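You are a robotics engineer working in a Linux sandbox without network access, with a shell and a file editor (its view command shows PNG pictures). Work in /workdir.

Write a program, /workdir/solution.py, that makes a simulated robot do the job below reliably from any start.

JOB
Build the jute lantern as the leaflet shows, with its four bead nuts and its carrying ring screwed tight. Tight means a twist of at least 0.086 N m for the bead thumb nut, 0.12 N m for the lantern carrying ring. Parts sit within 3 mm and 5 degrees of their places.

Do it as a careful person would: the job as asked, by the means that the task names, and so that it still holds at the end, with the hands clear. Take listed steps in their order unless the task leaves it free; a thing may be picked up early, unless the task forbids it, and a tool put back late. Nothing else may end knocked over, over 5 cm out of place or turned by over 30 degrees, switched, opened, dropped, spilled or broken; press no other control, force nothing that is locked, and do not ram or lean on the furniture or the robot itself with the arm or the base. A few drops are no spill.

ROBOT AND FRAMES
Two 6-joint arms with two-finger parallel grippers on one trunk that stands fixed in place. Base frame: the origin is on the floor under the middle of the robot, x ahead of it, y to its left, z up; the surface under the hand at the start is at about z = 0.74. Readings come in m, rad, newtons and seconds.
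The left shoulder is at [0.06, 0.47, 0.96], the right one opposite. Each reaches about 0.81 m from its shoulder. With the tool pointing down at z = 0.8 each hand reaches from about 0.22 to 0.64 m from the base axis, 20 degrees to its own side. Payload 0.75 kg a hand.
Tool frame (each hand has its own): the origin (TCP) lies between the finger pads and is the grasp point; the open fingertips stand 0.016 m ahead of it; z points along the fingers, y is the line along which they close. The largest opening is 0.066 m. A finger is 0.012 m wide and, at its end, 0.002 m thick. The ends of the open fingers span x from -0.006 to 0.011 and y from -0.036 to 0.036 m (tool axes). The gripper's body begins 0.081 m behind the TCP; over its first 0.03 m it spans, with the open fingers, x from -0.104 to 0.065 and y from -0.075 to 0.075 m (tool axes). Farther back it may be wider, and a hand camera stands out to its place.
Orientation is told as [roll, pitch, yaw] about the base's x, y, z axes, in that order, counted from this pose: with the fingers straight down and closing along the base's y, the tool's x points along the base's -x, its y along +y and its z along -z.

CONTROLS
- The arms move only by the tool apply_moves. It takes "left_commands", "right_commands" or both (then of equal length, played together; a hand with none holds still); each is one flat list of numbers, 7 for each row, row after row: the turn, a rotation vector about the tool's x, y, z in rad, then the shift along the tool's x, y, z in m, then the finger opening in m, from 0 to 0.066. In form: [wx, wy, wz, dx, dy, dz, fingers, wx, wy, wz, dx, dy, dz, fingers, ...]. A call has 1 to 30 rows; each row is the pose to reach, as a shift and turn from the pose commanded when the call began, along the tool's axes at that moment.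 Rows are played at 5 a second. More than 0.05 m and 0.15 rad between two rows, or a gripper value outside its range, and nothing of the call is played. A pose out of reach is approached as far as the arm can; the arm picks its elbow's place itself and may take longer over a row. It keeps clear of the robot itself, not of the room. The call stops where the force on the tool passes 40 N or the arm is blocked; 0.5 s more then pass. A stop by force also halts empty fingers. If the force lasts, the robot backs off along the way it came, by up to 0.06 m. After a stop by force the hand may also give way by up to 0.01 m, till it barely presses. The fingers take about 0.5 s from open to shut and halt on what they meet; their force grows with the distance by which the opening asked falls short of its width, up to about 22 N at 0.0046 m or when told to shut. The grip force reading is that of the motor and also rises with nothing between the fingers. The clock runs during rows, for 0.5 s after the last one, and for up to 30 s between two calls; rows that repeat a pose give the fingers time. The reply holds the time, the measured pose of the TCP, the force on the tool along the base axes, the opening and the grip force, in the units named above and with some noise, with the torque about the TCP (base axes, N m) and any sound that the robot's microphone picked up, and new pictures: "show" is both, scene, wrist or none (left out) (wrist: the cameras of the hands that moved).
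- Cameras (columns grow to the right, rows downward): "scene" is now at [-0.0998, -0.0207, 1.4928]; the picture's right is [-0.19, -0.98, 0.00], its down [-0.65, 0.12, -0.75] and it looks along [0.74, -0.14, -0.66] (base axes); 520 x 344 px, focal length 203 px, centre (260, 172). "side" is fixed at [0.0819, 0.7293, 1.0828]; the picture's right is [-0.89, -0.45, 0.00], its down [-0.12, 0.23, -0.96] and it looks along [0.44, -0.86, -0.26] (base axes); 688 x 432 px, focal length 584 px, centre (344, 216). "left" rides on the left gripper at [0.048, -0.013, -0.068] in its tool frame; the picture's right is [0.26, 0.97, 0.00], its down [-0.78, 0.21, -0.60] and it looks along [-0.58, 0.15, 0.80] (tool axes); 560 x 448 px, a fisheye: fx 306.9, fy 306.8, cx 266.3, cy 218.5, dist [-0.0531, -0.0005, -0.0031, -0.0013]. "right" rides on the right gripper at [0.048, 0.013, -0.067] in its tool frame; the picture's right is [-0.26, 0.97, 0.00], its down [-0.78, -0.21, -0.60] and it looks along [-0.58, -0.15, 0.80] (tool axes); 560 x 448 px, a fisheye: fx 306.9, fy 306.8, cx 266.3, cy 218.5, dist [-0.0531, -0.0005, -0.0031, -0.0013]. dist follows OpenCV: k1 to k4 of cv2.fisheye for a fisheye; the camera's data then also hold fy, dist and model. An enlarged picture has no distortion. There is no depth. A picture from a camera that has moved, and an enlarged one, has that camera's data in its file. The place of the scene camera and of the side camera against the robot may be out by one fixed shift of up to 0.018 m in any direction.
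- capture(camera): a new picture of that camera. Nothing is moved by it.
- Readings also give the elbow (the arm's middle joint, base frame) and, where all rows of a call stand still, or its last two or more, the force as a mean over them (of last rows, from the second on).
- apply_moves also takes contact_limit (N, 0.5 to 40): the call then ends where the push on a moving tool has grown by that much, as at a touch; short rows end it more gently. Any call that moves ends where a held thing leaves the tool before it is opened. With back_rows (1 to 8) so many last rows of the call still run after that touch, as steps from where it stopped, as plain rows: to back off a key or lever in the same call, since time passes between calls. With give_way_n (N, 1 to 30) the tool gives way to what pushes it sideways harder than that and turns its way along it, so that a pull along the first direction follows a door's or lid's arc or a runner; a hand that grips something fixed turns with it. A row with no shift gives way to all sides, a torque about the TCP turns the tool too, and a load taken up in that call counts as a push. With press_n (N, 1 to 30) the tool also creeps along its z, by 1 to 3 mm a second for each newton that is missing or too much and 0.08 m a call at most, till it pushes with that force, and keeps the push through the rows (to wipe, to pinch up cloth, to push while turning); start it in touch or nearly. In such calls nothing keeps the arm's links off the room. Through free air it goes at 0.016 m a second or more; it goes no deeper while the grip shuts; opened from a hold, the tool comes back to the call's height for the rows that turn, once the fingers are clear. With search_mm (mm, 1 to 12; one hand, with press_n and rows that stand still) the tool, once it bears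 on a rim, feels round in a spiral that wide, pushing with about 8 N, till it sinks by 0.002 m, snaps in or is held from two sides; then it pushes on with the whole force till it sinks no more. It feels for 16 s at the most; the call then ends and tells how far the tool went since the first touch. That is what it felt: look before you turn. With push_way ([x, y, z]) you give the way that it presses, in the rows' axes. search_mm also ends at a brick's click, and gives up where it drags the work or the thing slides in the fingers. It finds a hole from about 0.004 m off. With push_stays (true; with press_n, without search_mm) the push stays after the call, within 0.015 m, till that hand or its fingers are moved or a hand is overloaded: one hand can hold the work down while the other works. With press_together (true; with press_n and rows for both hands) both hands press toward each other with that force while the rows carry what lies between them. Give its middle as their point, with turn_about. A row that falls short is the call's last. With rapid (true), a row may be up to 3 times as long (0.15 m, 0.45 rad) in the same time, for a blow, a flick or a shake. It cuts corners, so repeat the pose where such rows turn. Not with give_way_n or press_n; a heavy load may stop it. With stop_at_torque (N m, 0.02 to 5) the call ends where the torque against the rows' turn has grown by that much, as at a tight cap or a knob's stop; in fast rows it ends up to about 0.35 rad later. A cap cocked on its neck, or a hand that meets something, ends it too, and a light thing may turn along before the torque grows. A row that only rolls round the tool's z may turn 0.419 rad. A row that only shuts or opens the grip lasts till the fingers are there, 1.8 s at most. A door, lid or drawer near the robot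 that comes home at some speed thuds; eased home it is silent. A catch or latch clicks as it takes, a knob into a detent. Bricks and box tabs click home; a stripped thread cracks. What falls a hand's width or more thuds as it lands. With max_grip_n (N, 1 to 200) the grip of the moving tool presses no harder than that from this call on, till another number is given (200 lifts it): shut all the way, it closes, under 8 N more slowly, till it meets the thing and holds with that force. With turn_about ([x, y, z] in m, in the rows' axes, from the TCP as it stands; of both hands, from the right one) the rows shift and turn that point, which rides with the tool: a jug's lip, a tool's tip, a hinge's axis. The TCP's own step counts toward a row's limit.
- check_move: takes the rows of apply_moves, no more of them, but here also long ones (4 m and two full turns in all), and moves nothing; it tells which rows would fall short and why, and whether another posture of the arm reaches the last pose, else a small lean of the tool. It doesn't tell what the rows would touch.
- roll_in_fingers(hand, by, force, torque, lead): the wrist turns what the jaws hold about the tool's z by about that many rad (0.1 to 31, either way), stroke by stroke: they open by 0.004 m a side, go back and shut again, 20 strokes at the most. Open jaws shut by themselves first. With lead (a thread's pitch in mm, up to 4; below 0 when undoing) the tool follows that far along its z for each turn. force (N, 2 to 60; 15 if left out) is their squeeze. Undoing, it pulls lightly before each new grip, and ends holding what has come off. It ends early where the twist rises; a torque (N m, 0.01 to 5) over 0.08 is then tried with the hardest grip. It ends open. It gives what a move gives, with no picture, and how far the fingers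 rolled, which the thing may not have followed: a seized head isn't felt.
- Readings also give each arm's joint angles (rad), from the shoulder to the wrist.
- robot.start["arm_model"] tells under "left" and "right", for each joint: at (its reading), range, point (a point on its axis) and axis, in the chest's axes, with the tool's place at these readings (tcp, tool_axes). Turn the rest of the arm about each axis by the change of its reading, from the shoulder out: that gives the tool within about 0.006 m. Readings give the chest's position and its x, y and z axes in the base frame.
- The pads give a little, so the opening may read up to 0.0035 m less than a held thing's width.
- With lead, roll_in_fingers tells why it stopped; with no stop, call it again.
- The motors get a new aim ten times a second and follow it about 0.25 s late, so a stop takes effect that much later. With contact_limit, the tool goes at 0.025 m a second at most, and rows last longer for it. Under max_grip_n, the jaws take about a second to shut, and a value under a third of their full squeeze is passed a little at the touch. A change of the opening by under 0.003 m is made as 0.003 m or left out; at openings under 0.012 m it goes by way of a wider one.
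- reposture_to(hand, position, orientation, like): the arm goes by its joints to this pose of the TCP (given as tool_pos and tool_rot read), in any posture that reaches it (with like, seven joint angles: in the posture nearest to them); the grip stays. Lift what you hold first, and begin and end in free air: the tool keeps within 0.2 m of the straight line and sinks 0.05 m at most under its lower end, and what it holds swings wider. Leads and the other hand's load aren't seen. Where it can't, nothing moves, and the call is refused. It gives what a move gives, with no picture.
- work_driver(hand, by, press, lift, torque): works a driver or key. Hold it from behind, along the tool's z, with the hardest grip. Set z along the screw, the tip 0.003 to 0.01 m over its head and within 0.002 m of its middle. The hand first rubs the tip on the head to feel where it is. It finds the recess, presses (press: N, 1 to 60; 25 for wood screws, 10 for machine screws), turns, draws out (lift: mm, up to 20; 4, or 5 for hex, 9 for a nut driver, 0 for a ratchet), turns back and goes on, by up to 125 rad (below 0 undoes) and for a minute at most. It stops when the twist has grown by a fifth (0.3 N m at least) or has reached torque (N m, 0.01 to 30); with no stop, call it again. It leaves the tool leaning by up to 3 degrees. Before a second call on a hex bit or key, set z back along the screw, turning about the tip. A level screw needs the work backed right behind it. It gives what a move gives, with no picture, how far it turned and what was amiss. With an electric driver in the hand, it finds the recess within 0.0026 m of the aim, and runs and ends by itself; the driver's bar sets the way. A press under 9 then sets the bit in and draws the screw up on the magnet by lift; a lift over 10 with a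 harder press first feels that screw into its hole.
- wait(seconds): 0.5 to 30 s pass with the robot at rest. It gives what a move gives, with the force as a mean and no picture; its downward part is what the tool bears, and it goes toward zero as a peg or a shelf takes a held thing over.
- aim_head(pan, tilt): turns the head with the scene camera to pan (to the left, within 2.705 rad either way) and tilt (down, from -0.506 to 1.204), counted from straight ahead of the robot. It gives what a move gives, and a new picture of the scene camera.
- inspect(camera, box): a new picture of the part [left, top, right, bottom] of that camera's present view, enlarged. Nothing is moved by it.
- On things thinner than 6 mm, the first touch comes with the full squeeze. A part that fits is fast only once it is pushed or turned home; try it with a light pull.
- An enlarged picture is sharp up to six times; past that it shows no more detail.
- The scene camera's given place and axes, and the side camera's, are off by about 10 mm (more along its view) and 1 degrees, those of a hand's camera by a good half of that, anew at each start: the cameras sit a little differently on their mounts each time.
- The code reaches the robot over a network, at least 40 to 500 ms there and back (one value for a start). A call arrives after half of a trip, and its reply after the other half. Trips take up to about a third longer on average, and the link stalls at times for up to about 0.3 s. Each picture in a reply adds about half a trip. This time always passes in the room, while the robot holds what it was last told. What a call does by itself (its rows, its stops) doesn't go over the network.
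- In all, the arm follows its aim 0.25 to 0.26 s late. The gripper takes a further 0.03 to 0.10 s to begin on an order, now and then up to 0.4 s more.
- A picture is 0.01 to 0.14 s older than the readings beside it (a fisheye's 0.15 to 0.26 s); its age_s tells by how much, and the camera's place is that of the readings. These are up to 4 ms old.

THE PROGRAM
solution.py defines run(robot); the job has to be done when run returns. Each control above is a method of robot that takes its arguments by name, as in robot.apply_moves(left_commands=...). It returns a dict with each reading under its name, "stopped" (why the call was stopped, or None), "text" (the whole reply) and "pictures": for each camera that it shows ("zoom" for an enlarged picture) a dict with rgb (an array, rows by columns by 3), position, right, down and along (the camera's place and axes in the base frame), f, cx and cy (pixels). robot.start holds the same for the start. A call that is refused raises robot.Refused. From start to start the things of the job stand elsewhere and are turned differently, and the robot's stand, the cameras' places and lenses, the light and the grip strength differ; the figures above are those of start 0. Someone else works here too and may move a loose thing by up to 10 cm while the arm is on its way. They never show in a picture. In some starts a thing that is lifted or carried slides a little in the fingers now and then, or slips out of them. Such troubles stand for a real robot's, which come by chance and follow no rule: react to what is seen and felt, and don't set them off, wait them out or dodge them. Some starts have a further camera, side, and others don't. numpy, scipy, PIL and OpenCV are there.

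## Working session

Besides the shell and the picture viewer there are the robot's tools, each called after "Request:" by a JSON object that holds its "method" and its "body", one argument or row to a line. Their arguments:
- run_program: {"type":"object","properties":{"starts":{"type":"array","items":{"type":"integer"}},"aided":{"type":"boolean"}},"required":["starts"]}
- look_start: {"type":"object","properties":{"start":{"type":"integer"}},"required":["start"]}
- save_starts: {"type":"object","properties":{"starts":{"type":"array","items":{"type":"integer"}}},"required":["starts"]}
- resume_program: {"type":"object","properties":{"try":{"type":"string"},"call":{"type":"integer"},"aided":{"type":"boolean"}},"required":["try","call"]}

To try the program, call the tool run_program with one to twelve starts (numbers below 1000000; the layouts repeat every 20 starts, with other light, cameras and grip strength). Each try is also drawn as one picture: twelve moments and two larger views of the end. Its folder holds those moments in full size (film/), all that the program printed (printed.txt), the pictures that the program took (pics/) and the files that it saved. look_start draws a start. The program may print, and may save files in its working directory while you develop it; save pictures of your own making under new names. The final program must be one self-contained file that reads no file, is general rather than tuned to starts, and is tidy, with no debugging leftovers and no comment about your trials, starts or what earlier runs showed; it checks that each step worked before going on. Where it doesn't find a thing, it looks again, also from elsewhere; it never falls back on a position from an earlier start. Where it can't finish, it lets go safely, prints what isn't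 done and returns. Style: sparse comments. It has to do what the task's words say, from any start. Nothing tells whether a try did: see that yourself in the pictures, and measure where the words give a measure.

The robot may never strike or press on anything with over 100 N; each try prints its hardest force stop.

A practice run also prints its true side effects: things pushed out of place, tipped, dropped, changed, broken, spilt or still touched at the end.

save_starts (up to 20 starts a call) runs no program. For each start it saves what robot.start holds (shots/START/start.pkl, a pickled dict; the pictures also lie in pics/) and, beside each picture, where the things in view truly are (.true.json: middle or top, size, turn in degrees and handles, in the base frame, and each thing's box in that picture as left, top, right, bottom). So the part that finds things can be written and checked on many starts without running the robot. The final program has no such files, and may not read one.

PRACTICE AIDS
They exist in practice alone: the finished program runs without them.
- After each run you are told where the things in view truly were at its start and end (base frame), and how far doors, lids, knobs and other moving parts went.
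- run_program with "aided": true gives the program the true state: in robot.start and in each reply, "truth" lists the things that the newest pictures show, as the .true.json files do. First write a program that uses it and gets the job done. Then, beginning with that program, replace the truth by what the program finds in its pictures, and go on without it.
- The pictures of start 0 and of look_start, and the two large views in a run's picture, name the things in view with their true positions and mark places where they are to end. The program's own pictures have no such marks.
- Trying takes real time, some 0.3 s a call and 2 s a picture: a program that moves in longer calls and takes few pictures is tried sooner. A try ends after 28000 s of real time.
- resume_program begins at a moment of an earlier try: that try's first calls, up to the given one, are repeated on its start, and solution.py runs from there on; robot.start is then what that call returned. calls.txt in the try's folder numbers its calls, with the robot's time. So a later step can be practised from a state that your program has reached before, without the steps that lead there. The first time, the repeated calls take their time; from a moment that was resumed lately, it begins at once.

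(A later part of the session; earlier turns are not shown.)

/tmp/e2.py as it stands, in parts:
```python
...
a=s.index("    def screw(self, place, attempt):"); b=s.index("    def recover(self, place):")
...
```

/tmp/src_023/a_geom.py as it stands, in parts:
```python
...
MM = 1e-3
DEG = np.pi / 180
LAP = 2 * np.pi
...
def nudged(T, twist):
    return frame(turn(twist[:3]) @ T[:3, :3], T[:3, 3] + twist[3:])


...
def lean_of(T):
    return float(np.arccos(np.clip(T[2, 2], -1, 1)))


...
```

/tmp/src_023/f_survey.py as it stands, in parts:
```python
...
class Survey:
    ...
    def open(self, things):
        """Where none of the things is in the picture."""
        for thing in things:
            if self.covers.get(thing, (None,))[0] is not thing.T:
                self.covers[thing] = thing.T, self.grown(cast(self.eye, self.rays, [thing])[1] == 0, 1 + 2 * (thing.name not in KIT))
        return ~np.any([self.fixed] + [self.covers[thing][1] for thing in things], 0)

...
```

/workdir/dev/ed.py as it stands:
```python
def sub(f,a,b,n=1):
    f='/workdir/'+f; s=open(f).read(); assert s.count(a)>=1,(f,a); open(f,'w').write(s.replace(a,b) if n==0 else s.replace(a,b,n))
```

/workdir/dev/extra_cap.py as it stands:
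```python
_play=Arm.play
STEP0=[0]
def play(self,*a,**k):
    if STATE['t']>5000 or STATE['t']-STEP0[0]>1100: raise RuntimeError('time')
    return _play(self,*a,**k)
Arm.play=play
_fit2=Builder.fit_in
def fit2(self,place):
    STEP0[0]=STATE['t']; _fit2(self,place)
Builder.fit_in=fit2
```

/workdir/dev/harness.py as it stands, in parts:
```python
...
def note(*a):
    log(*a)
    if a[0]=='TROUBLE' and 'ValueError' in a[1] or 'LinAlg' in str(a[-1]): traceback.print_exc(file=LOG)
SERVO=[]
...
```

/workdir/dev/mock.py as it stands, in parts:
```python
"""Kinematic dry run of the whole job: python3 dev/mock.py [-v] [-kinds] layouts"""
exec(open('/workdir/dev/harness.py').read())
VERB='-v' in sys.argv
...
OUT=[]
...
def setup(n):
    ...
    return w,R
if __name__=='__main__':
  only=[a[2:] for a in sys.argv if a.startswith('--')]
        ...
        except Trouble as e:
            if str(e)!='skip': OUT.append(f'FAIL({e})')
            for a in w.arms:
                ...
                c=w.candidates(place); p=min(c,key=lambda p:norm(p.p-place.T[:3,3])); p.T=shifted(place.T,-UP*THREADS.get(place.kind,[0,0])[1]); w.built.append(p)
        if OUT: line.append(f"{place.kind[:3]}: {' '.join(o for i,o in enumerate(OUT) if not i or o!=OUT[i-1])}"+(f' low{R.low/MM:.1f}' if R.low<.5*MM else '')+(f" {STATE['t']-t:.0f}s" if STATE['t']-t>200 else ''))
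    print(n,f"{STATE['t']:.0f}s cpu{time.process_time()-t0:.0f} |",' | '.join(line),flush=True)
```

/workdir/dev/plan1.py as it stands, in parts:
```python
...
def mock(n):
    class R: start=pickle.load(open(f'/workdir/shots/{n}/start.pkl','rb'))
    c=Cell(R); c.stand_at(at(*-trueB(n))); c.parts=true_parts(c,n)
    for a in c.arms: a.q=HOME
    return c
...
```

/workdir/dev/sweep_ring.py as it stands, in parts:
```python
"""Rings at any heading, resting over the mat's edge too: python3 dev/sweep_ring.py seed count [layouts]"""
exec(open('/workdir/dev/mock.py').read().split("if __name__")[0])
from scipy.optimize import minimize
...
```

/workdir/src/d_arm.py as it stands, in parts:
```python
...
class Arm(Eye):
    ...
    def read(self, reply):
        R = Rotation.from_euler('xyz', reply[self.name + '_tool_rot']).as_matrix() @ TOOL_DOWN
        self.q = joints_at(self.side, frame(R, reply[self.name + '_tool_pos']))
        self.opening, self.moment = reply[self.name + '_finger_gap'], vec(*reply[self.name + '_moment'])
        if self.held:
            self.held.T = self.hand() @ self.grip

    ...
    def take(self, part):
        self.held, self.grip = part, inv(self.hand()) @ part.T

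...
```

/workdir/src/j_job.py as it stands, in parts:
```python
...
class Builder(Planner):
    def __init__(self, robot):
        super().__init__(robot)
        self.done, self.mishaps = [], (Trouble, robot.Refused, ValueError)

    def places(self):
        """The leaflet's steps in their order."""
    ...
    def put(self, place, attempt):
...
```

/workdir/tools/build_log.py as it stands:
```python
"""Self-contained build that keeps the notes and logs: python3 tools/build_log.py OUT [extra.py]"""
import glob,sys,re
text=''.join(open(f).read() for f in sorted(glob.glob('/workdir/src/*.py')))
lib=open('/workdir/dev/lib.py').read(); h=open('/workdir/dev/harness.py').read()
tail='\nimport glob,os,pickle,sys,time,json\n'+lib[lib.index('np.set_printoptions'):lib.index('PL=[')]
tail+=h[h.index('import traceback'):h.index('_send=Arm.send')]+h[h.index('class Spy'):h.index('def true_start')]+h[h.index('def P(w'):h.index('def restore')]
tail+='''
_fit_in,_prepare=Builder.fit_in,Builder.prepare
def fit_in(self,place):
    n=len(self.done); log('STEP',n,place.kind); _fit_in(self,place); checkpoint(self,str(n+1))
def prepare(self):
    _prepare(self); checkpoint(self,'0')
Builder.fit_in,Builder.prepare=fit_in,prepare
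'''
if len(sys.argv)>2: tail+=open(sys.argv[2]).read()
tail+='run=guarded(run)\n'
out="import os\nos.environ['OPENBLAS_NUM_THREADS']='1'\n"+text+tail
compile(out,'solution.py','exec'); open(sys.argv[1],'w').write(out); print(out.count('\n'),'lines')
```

```bash
cd /workdir && for s in 125 137; do grep -B9 -A12 "does not reach that far" runs/023_start$s/log.txt | cut -c1-200; echo; done; grep -B8 -A12 "STOPPED" runs/023_start128/log.txt | cut -c1-200
```

```text
[837 1447s] look139 q=0.70 r[-0.    0.01  0.01 -0.04 -0.1   0.01] base [-0.78  0.59 -0.01] 0.1s
[837 1447s]     nut 0.65/87 p[ -88.2  -145.62    7.94] lean[-3.26  0.77] yaw164.9 d [ 0.04  0.2   0.01 -0.18 -0.09  0.24]
[845 1459s] grip nut 19.80 20.50 [ 0.29 -0.1   0.31 -2.36 -0.47 -0.36]
[848 1462s] look140 q=0.72 r[-0.01  0.01 -0.   -0.04 -0.08  0.02] base [-0.81  0.48 -0.01] 0.1s
[848 1462s]     nut 0.65/88 p[ -86.94 -146.62   45.39] lean[-3.18  0.17] yaw164.7 d [ 0.81  0.43  0.02  0.26 -0.78  0.28]
[848 1462s] PLAN nut 0.28 insert right
[857 1481s] look141 q=0.73 r[-0.02  0.01 -0.   -0.22 -0.26 -0.03] l[ 0.02  0.01  0.   -0.03  0.09 -0.18] s[-0.   -0.   -0.   -0.1   0.02 -0.04] base [-0.8   0.45  0.02] 0.3s
[857 1481s]     nut 0.68/143 p[ 48.84  45.7  160.47] lean[-3.12 -1.84] yaw29.2 d [ 1.53 -3.06 -0.04  0.58 -0.69 -1.11]
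[857 1481s] insert nut h 21.44 due inf misses 0 [ 1.83 -3.15  0.03  1.67  0.36] [-0.11  0.16  0.06]
[857 1481s] TROUBLE Trouble('the right arm does not reach that far')
[858 1481s] look142 q=0.75 s[ 0.   -0.    0.   -0.    0.01  0.02] base [-0.7   1.38 -0.18] 0.1s
[858 1481s] PLAN nut 2.57 set_down right
[863 1499s] look143 q=0.72 r[ 0.01  0.01 -0.    0.05 -0.02 -0.  ] s[ 0.01 -0.01 -0.01  0.2   0.01 -0.03] base [-0.65  1.16 -0.14] 0.2s
[863 1499s]     nut 0.53/92 p[-163.82  119.97   23.01] lean[-0.65 -0.69] yaw45.0 d [ 1.05 -0.9  -0.01  0.17  0.49 -0.29]
[870 1509s] look144 q=0.66 r[-0.    0.   -0.   -0.02 -0.01 -0.02] base [-0.63  1.02 -0.11] 0.1s
[870 1509s]     nut 0.61/89 p[-159.93  120.41    7.66] lean[-0.36 -0.32] yaw45.0 d [ 0.32 -0.36  0.01  0.07  0.41  0.01]
[870 1509s] PLAN nut 0.85 pick right
[874 1520s] look145 q=0.84 r[ 0.02  0.02  0.01 -0.19 -0.03  0.07] base [-0.63  1.02 -0.11] 0.1s
[874 1520s]     nut 0.75/83 p[-160.57  120.2     7.88] lean[-0.63 -0.1 ] yaw-150.0 d [-0.22 -0.26 -0.01 -0.63 -0.21  0.23]
[879 1528s] grip nut 19.10 20.50 [ 0.05 -0.16  0.04  1.14  0.87 -0.35]
[882 1531s] look146 q=0.80 r[ 0.02  0.01  0.   -0.08  0.09  0.02] base [-0.6   0.97 -0.08] 0.1s
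[882 1531s]     nut 0.68/81 p[-158.62  122.12   45.36] lean[0.19 1.69] yaw-150.4 d [-1.82  1.04  0.03  0.37  0.75  0.79]

[1004 1561s] look149 q=0.74 r[ 0.    0.01  0.01 -0.22 -0.03  0.13] base [0.09 2.03 1.44] 0.1s
[1004 1561s]     nut 0.62/87 p[-161.46 -239.6     7.71] lean[-2.56  4.78] yaw119.9 d [ 0.42  0.41 -0.11 -1.11  0.95  0.74]
[1009 1568s] grip nut 19.70 20.50 [-0.19  0.2  -0.09  0.38 -0.5   0.34]
[1012 1571s] look150 q=0.64 r[ 0.   -0.    0.    0.01  0.04  0.02] base [0.08 2.03 1.43] 0.1s
[1012 1571s]     nut 0.68/89 p[-160.93 -239.75   45.26] lean[-0.89  4.48] yaw120.0 d [ 0.42  1.59 -0.1   0.45 -0.83  1.03]
[1012 1571s] PLAN nut 0.41 insert right
[1021 1588s] look151 q=0.68 r[ 0.01  0.   -0.01 -0.02 -0.    0.  ] l[-0.01 -0.    0.02  0.4   0.2  -0.15] s[-0.    0.   -0.   -0.07 -0.04 -0.05] base [0.15 1.46 1.36] 0.3s
[1021 1588s]     nut 0.64/140 p[ 47.84 -44.86 157.79] lean[-1.49 -1.55] yaw45.3 d [ 1.61 -1.57  0.04  0.38  0.03 -0.7 ]
[1021 1588s] insert nut h 18.80 due inf misses 0 [ 1.56 -1.51  0.11  0.22 -0.36] [-0.13  0.19  0.  ]
[1021 1588s] TROUBLE Trouble('the right arm does not reach that far')
[1022 1588s] look152 q=0.73 s[-0.    0.01 -0.   -0.03 -0.01  0.02] base [0.21 1.21 0.7 ] 0.1s
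[1022 1588s] PLAN nut 2.75 set_down right
[1028 1607s] look153 q=0.76 r[-0.04 -0.01 -0.01  0.04 -0.16 -0.14] s[-0.   -0.    0.    0.07  0.   -0.02] base [0.26 1.41 0.38] 0.2s
[1028 1607s]     nut 0.69/86 p[-159.89   -2.07   21.61] lean[-0.5 -2.4] yaw74.9 d [ 2.79 -0.86  0.02 -0.15 -0.37 -0.53]
[1038 1619s] look154 q=0.79 r[-0.01 -0.01 -0.    0.   -0.14 -0.02] base [0.26 1.34 0.47] 0.1s
[1038 1619s]     nut 0.66/87 p[-160.68   -0.33    7.53] lean[ 0.1  -0.58] yaw75.1 d [ 0.58  0.1   0.07 -0.68 -0.33 -0.12]
[1038 1619s] PLAN nut 0.94 pick right
[1041 1625s] look155 q=0.78 r[ 0.03  0.02  0.01 -0.13  0.07  0.09] base [0.36 1.28 0.61] 0.1s
[1041 1625s]     nut 0.68/87 p[-161.06   -0.2     7.47] lean[ 0.41 -0.83] yaw105.1 d [ 0.25  0.31  0.08 -0.39  0.13 -0.07]
[1047 1633s] grip nut 19.20 20.50 [ 0.3   0.05 -0.23 -0.65  1.33 -0.03]
[1050 1636s] look156 q=0.76 r[-0.   -0.01 -0.    0.   -0.06  0.  ] base [0.4  1.29 0.66] 0.1s
[1050 1636s]     nut 0.75/88 p[-162.58   -0.09   44.13] lean[ 1.12 -1.47] yaw105.4 d [ 1.02  0.56 -0.   -0.22 -0.07  0.55]

[1159 2088s]     nut 0.80/87 p[ 47.48  47.04 134.09] lean[-0.01 -0.73] yaw172.6 d [ 0.73 -0.01  0.06 -0.36  0.42 -0.18]
[1170 2105s] shut gap 19.2 F 18.7 f [10.6  4.4  9.2] m [-0.26  0.19  0.08]
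[1171 2108s]    turn 4.00 twist 0.08 False gap 19.2 F 18.5 f [ -8.5 -12.8  -0.1] m [ 0.23 -0.1   0.1 ] lag [  7.19 -15.12   6.56  -8.12   1.3   12.09]
[1173 2112s] STROKE turns 5.79 height 0.13 tight False felt 0 over 0.00
[1177 2118s] shut gap 19.5 F 17.7 f [18.9 11.6  0.4] m [-0.12  0.08  0.12]
[1178 2121s]    turn 4.00 twist -0.23 False gap 19.2 F 19.6 f [-3.5 -4.6  4.3] m [-0.08 -0.11  0.15] lag [  2.05 -22.48  29.91  -4.9  -14.45  21.59]
[1180 2126s] STROKE turns 5.98 height 0.00 tight False felt 0 over 0.00
[1184 2131s] shut gap 19.0 F 17.8 f [8.  5.8 0.4] m [-0.13  0.13  0.13]
[1185 2134s] STOPPED stopped in row 6 (right hand): the held thing left the tool; the commanded pose is now the measured one
[1186 2135s]    turn 39.59 twist -0.04 True gap 0.0 F 3.5 f [12.3  9.4  2.3] m [-0.12  0.11  0.02] lag [ -3.24 -43.73   3.55   6.97  -7.55 -10.26]
[1191 2139s] look172 q=0.72 r[ 0.03 -0.01  0.03 -0.06  0.14  0.27] s[-0.   -0.    0.   -0.06  0.06 -0.  ] base [0.43 0.61 0.3 ] 0.2s
[1191 2139s]     nut 0.66/103 p[ 47.29  46.66 133.57] lean[ 0.01 -0.05] yaw-4.1 d [ 0.05  0.02 -8.25  0.73 -0.9  -0.43]
[1191 2139s] STROKE turns 6.07 height -0.42 tight True felt 0 over 0.00
[1195 2146s] shut gap 19.5 F 17.1 f [-17.1 -10.1   1.6] m [ 0.1  -0.14 -0.05]
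[1196 2147s]    turn 60.41 twist -0.13 False gap 19.8 F 18.3 f [18.3  9.6 -2.4] m [-0.02  0.14  0.23] lag [  2.73 -56.92  -5.86 -11.64  -1.53  27.92]
[1197 2148s]    turn 48.95 twist -0.07 False gap 20.0 F 18.8 f [16.4 10.2 -2.1] m [-0.02  0.2   0.19] lag [  3.79 -61.61   6.86  -7.13 -15.21  17.32]
[1198 2150s]    turn 37.49 twist 0.05 False gap 19.8 F 17.8 f [14.3  9.9 -2.9] m [-0.04  0.22  0.04] lag [  4.59 -55.85  -5.34 -12.92  -0.72  14.03]
[1199 2152s]    turn 26.03 twist -0.17 False gap 19.5 F 19.8 f [-10.5  -9.3   0.5] m [ 0.11 -0.04  0.24] lag [  3.01  -2.21 -14.29   0.53   3.04   9.72]
[1204 2157s] look173 q=0.72 r[-0.   -0.01 -0.   -0.03 -0.06 -0.01] s[-0.   -0.    0.   -0.07  0.05 -0.  ] base [0.34 0.63 0.31] 0.2s
[1204 2157s]     nut 0.69/107 p[ 47.07  46.01 133.81] lean[-0.01 -0.03] yaw-59.0 d [ 0.03 -0.01 -8.93  0.8  -0.63 -0.19]
[1204 2157s] STROKE turns 6.20 height -0.18 tight True felt 1 over 0.10
```

```bash
cd /workdir && export OPENBLAS_NUM_THREADS=1; python3 - <<'EOF'
exec(open('/workdir/dev/ed.py').read())
sub('src/j_job.py', "(Trouble, robot.Refused, ValueError)", "(Trouble, robot.Refused, ValueError, IndexError)")
sub('dev/harness.py', "if a[0]=='TROUBLE' and 'ValueError' in a[1]", "if a[0]=='TROUBLE' and 'Error' in a[1]")
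EOF
(timeout 500 python3 dev/mock2.py socket 0 30 > /tmp/a.txt 2>&1 &  timeout 500 python3 dev/mock2.py candle 0 24 > /tmp/b.txt 2>&1; wait); cat /tmp/a.txt /tmp/b.txt | cut -c1-200
```

```text
0 [-104.  310.    0.] picL3.2 setL3.2 picR1.9 insR1.5  cpu16
1 [-174.  273.    0.] picL4.0 setL4.0 picR2.7 insR2.7  cpu14
2 [-161.  392.    0.] picL4.1 setL4.1 picR2.7 insR2.7  cpu12
3 [-98. 301.   0.] picR2.1 setR1.8 picR0.4 insR0.4  cpu19
4 [-71. 359.   0.] picL2.0 setL1.9 picR0.6 insR0.4  cpu12
5 [-62. 181.   0.] picL2.2 setL1.9 picR0.5 insR0.4  cpu12
6 [-158.  345.    0.] picL2.0 setL1.9 picR0.6 insR0.5  cpu11
7 [ 36. 329.   0.] picL6.4 setL5.2 picR2.3 insR1.3  cpu17
8 [-171.  346.    0.] picL3.6 setL3.6 picR2.2 insR2.1  cpu15
9 [-161.  346.    7.] picL2.2 setL2.2 picR0.5 insR0.4  cpu15
10 [-101.  343.    0.] picL2.0 setL1.9 picR0.7 insR0.5  cpu12
11 [-40. 418.  -9.] picL2.0 setL2.0 picR0.7 insR0.5  cpu10
12 [-137.  428.   -9.] picL3.4 setL3.3 picR2.1 insR1.9  cpu17
13 [-85. 336.   0.] picL2.4 setL2.3 picR0.5 insR0.4  cpu11
14 [158. 259.  -9.] picL3.9 setL2.2 picR0.6 insR0.5  cpu11
15 [-103.  313.    0.] picL3.3 setL3.3 picR1.9 insR1.5  cpu20
16 [-174.  356.    0.] picL2.7 setL2.6 picR0.7 insR0.6  cpu10
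17 [-115.  326.    0.] picL1.0 insL0.9  cpu5
18 [-159.  428.   -9.] picL2.1 setL2.0 picR0.4 insR0.4  cpu21
19 [-199.  419.   -9.] picL1.9 setL1.9 picR0.5 insR0.4  cpu11
20 [-80. 419.  -9.] picL3.2 setL3.2 picR1.9 insR1.5  cpu17
21 [-62. 205.   0.] picL4.1 setL4.0 picR2.7 insR2.7  cpu14
22 [-192.  373.    0.] picL4.1 setL4.1 picR2.7 insR2.7  cpu13
23 [-172.  199.    0.] picR1.8 insR1.0  cpu9
24 [-168.  440.   -9.] picL2.0 setL1.9 picR0.6 insR0.4  cpu12
25 [-71. 298.   0.] picL1.9 setL1.9 picR0.5 insR0.4  cpu10
26 [-153.  362.    0.] picL2.0 setL1.9 picR0.6 insR0.5  cpu11
27 [ 70. 423.  -9.] picL2.4 setL2.2 picR0.4 insR0.4  cpu15
28 [-69. 183.   0.] picL3.7 setL3.6 picR2.2 insR2.1  cpu15
29 [-25. 420.  -2.] picL2.3 setL2.1 picR0.5 insR0.4  cpu14
0 [-205. -328.   -9.] picR0.7 insR0.7  cpu3
1 [-101. -316.    0.] picR3.3 insR3.2  cpu6
2 [ -54. -356.    0.] picR3.3 insR3.2  cpu6
3 [-110. -259.    0.] picR0.0 insR0.0  cpu2
4 [-135. -290.    0.] picR0.1 insR0.0  cpu2
5 [  68. -406.   -9.] picR0.2 insR0.1  cpu2
6 [ 199. -320.   -9.] picR1.6 setR1.4 picR0.2 insR0.1  cpu9
7 [ 156. -315.   -3.] picR1.5 setR1.3 picR0.0 insR0.0  cpu7
8 [ 169. -329.   -9.] picR3.5 setR2.6 picR0.9 insR0.8  cpu10
9 [ -91. -302.    0.] picR0.1 insR0.0  cpu2
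10 [ -47. -266.    0.] picR0.3 insR0.0  cpu2
11 [  25. -361.    0.] picR0.0 insR0.0  cpu1
12 [ -69. -286.    0.] picR0.7 insR0.7  cpu4
13 [ -98. -479.   -9.] picR0.1 insR0.0  cpu2
14 [ -69. -313.    0.] picR0.1 insR0.1  cpu3
15 [ 123. -378.   10.] picR3.7 setR3.3 picR2.9 setR2.8 picR0.7 insR0.7  cpu74
16 [-201. -283.   -9.] picR0.2 insR0.2  cpu2
17 [ -71. -326.    0.] picR0.7 insR0.7  cpu2
18 [  27. -294.    0.] picR0.0 insR0.0  cpu2
19 [-154. -271.    0.] picR0.1 insR0.0  cpu2
20 [-117. -236.    0.] picR0.7 insR0.7  cpu3
21 [ -61. -452.   -9.] picR3.3 insR3.2  cpu7
22 [ -85. -375.    0.] picR3.3 insR3.2  cpu6
23 [-184. -361.    0.] picR0.0 insR0.0  cpu2
```

```bash
cd /workdir && export OPENBLAS_NUM_THREADS=1; cat > /tmp/t3.py <<'EOF'
exec(open('/workdir/dev/mock.py').read().split("if __name__")[0])
for i in [int(a) for a in sys.argv[1:]]:
    rng=np.random.default_rng(i); n=[2,8][i%2]; w,R=setup(n)
    _pick=w.pick
    def pick(arm,part,grip,T,rise):
        _pick(arm,part,grip,T,rise); a=rng.random()*LAP; part.T=nudged(part.T,np.r_[2.5*DEG*np.cos(a),2.5*DEG*np.sin(a),0,0,0,0]); arm.take(part)
    w.pick=pick
    _ins=w.insert
    def insert(arm,place,goal): OUT.append(f'lean{lean_of(goal)/DEG:.1f}'); _ins(arm,place,goal)
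    w.insert=insert
    for place in list(itertools.islice(w.places(),2)):
        R.place=place; OUT.clear(); R.low=1
        try: w.put(place,1)
        except Trouble as e: OUT.append(f'FAIL({e})')
        print(i,n,place.kind,*OUT,f'low{R.low/MM:.1f}',flush=True)
EOF
(timeout 500 python3 /tmp/t3.py 0 1 2 3 4 5 > /tmp/a.txt 2>&1 &  timeout 500 python3 /tmp/t3.py 6 7 8 10 12 14 > /tmp/b.txt 2>&1; wait); cat /tmp/a.txt /tmp/b.txt | cut -c1-200
```

```text
0 2 socket picL4.1 setL4.1 picR2.7 insR3.7 lean0.0 low0.8
0 2 candle picR3.3 insR3.7 lean2.5 low0.9
1 8 socket picL3.6 setL3.6 picR2.2 insR2.6 lean2.5 low4.1
1 8 candle picR2.3 setR2.1 picR0.9 setR2.2 picR0.9 insR1.7 lean2.5 low2.2
2 2 socket picL4.1 setL4.1 picR2.7 insR4.0 lean0.0 low0.5
2 2 candle picR3.3 insR3.1 lean2.5 low1.6
3 8 socket picL3.6 setL3.6 picR2.2 insR2.2 lean2.5 low2.0
3 8 candle picR2.3 setR2.1 picR0.9 insR1.6 lean0.0 low1.8
4 2 socket picL4.1 setL4.1 picR2.7 insR3.4 lean2.5 low1.4
4 2 candle picR3.3 insR3.8 lean2.5 low1.7
5 8 socket picL3.6 setL3.6 picR2.2 insR2.8 lean2.5 low3.6
5 8 candle picR2.3 setR2.1 picR0.9 insR1.6 lean2.5 low3.0
6 2 socket picL4.1 setL4.1 picR2.7 insR3.4 lean2.5 low1.5
6 2 candle picR3.3 insR3.9 lean2.5 low1.0
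7 8 socket picL3.6 setL3.6 picR2.2 insR2.6 lean2.5 low1.5
7 8 candle picR2.3 setR2.1 picR0.9 insR1.5 lean2.5 low1.8
8 2 socket picL4.1 setL4.1 picR2.7 insR4.3 lean2.5 low1.3
8 2 candle picR3.3 insR3.7 lean2.5 low1.3
10 2 socket picL4.1 setL4.1 picR2.7 insR3.4 lean2.5 low1.5
10 2 candle picR3.3 insR3.2 lean2.5 low2.9
12 2 socket picL4.1 setL4.1 picR2.7 insR4.2 lean2.5 low1.3
12 2 candle picR3.3 insR3.6 lean0.0 low1.1
14 2 socket picL4.1 setL4.0 picR2.7 insR3.4 lean2.5 low1.5
14 2 candle picR3.3 insR3.2 lean2.5 low3.0
```

```bash
cd /workdir && python3 tools/build_log.py solution.py dev/extra_cap.py && rm -rf /tmp/src_024 && cp -r src /tmp/src_024 && df -h /workdir | tail -1 && du -sh runs
```

```text
2483 lines
/dev/vda        252G  8.0G   74G  10% /
6.4G	runs
```

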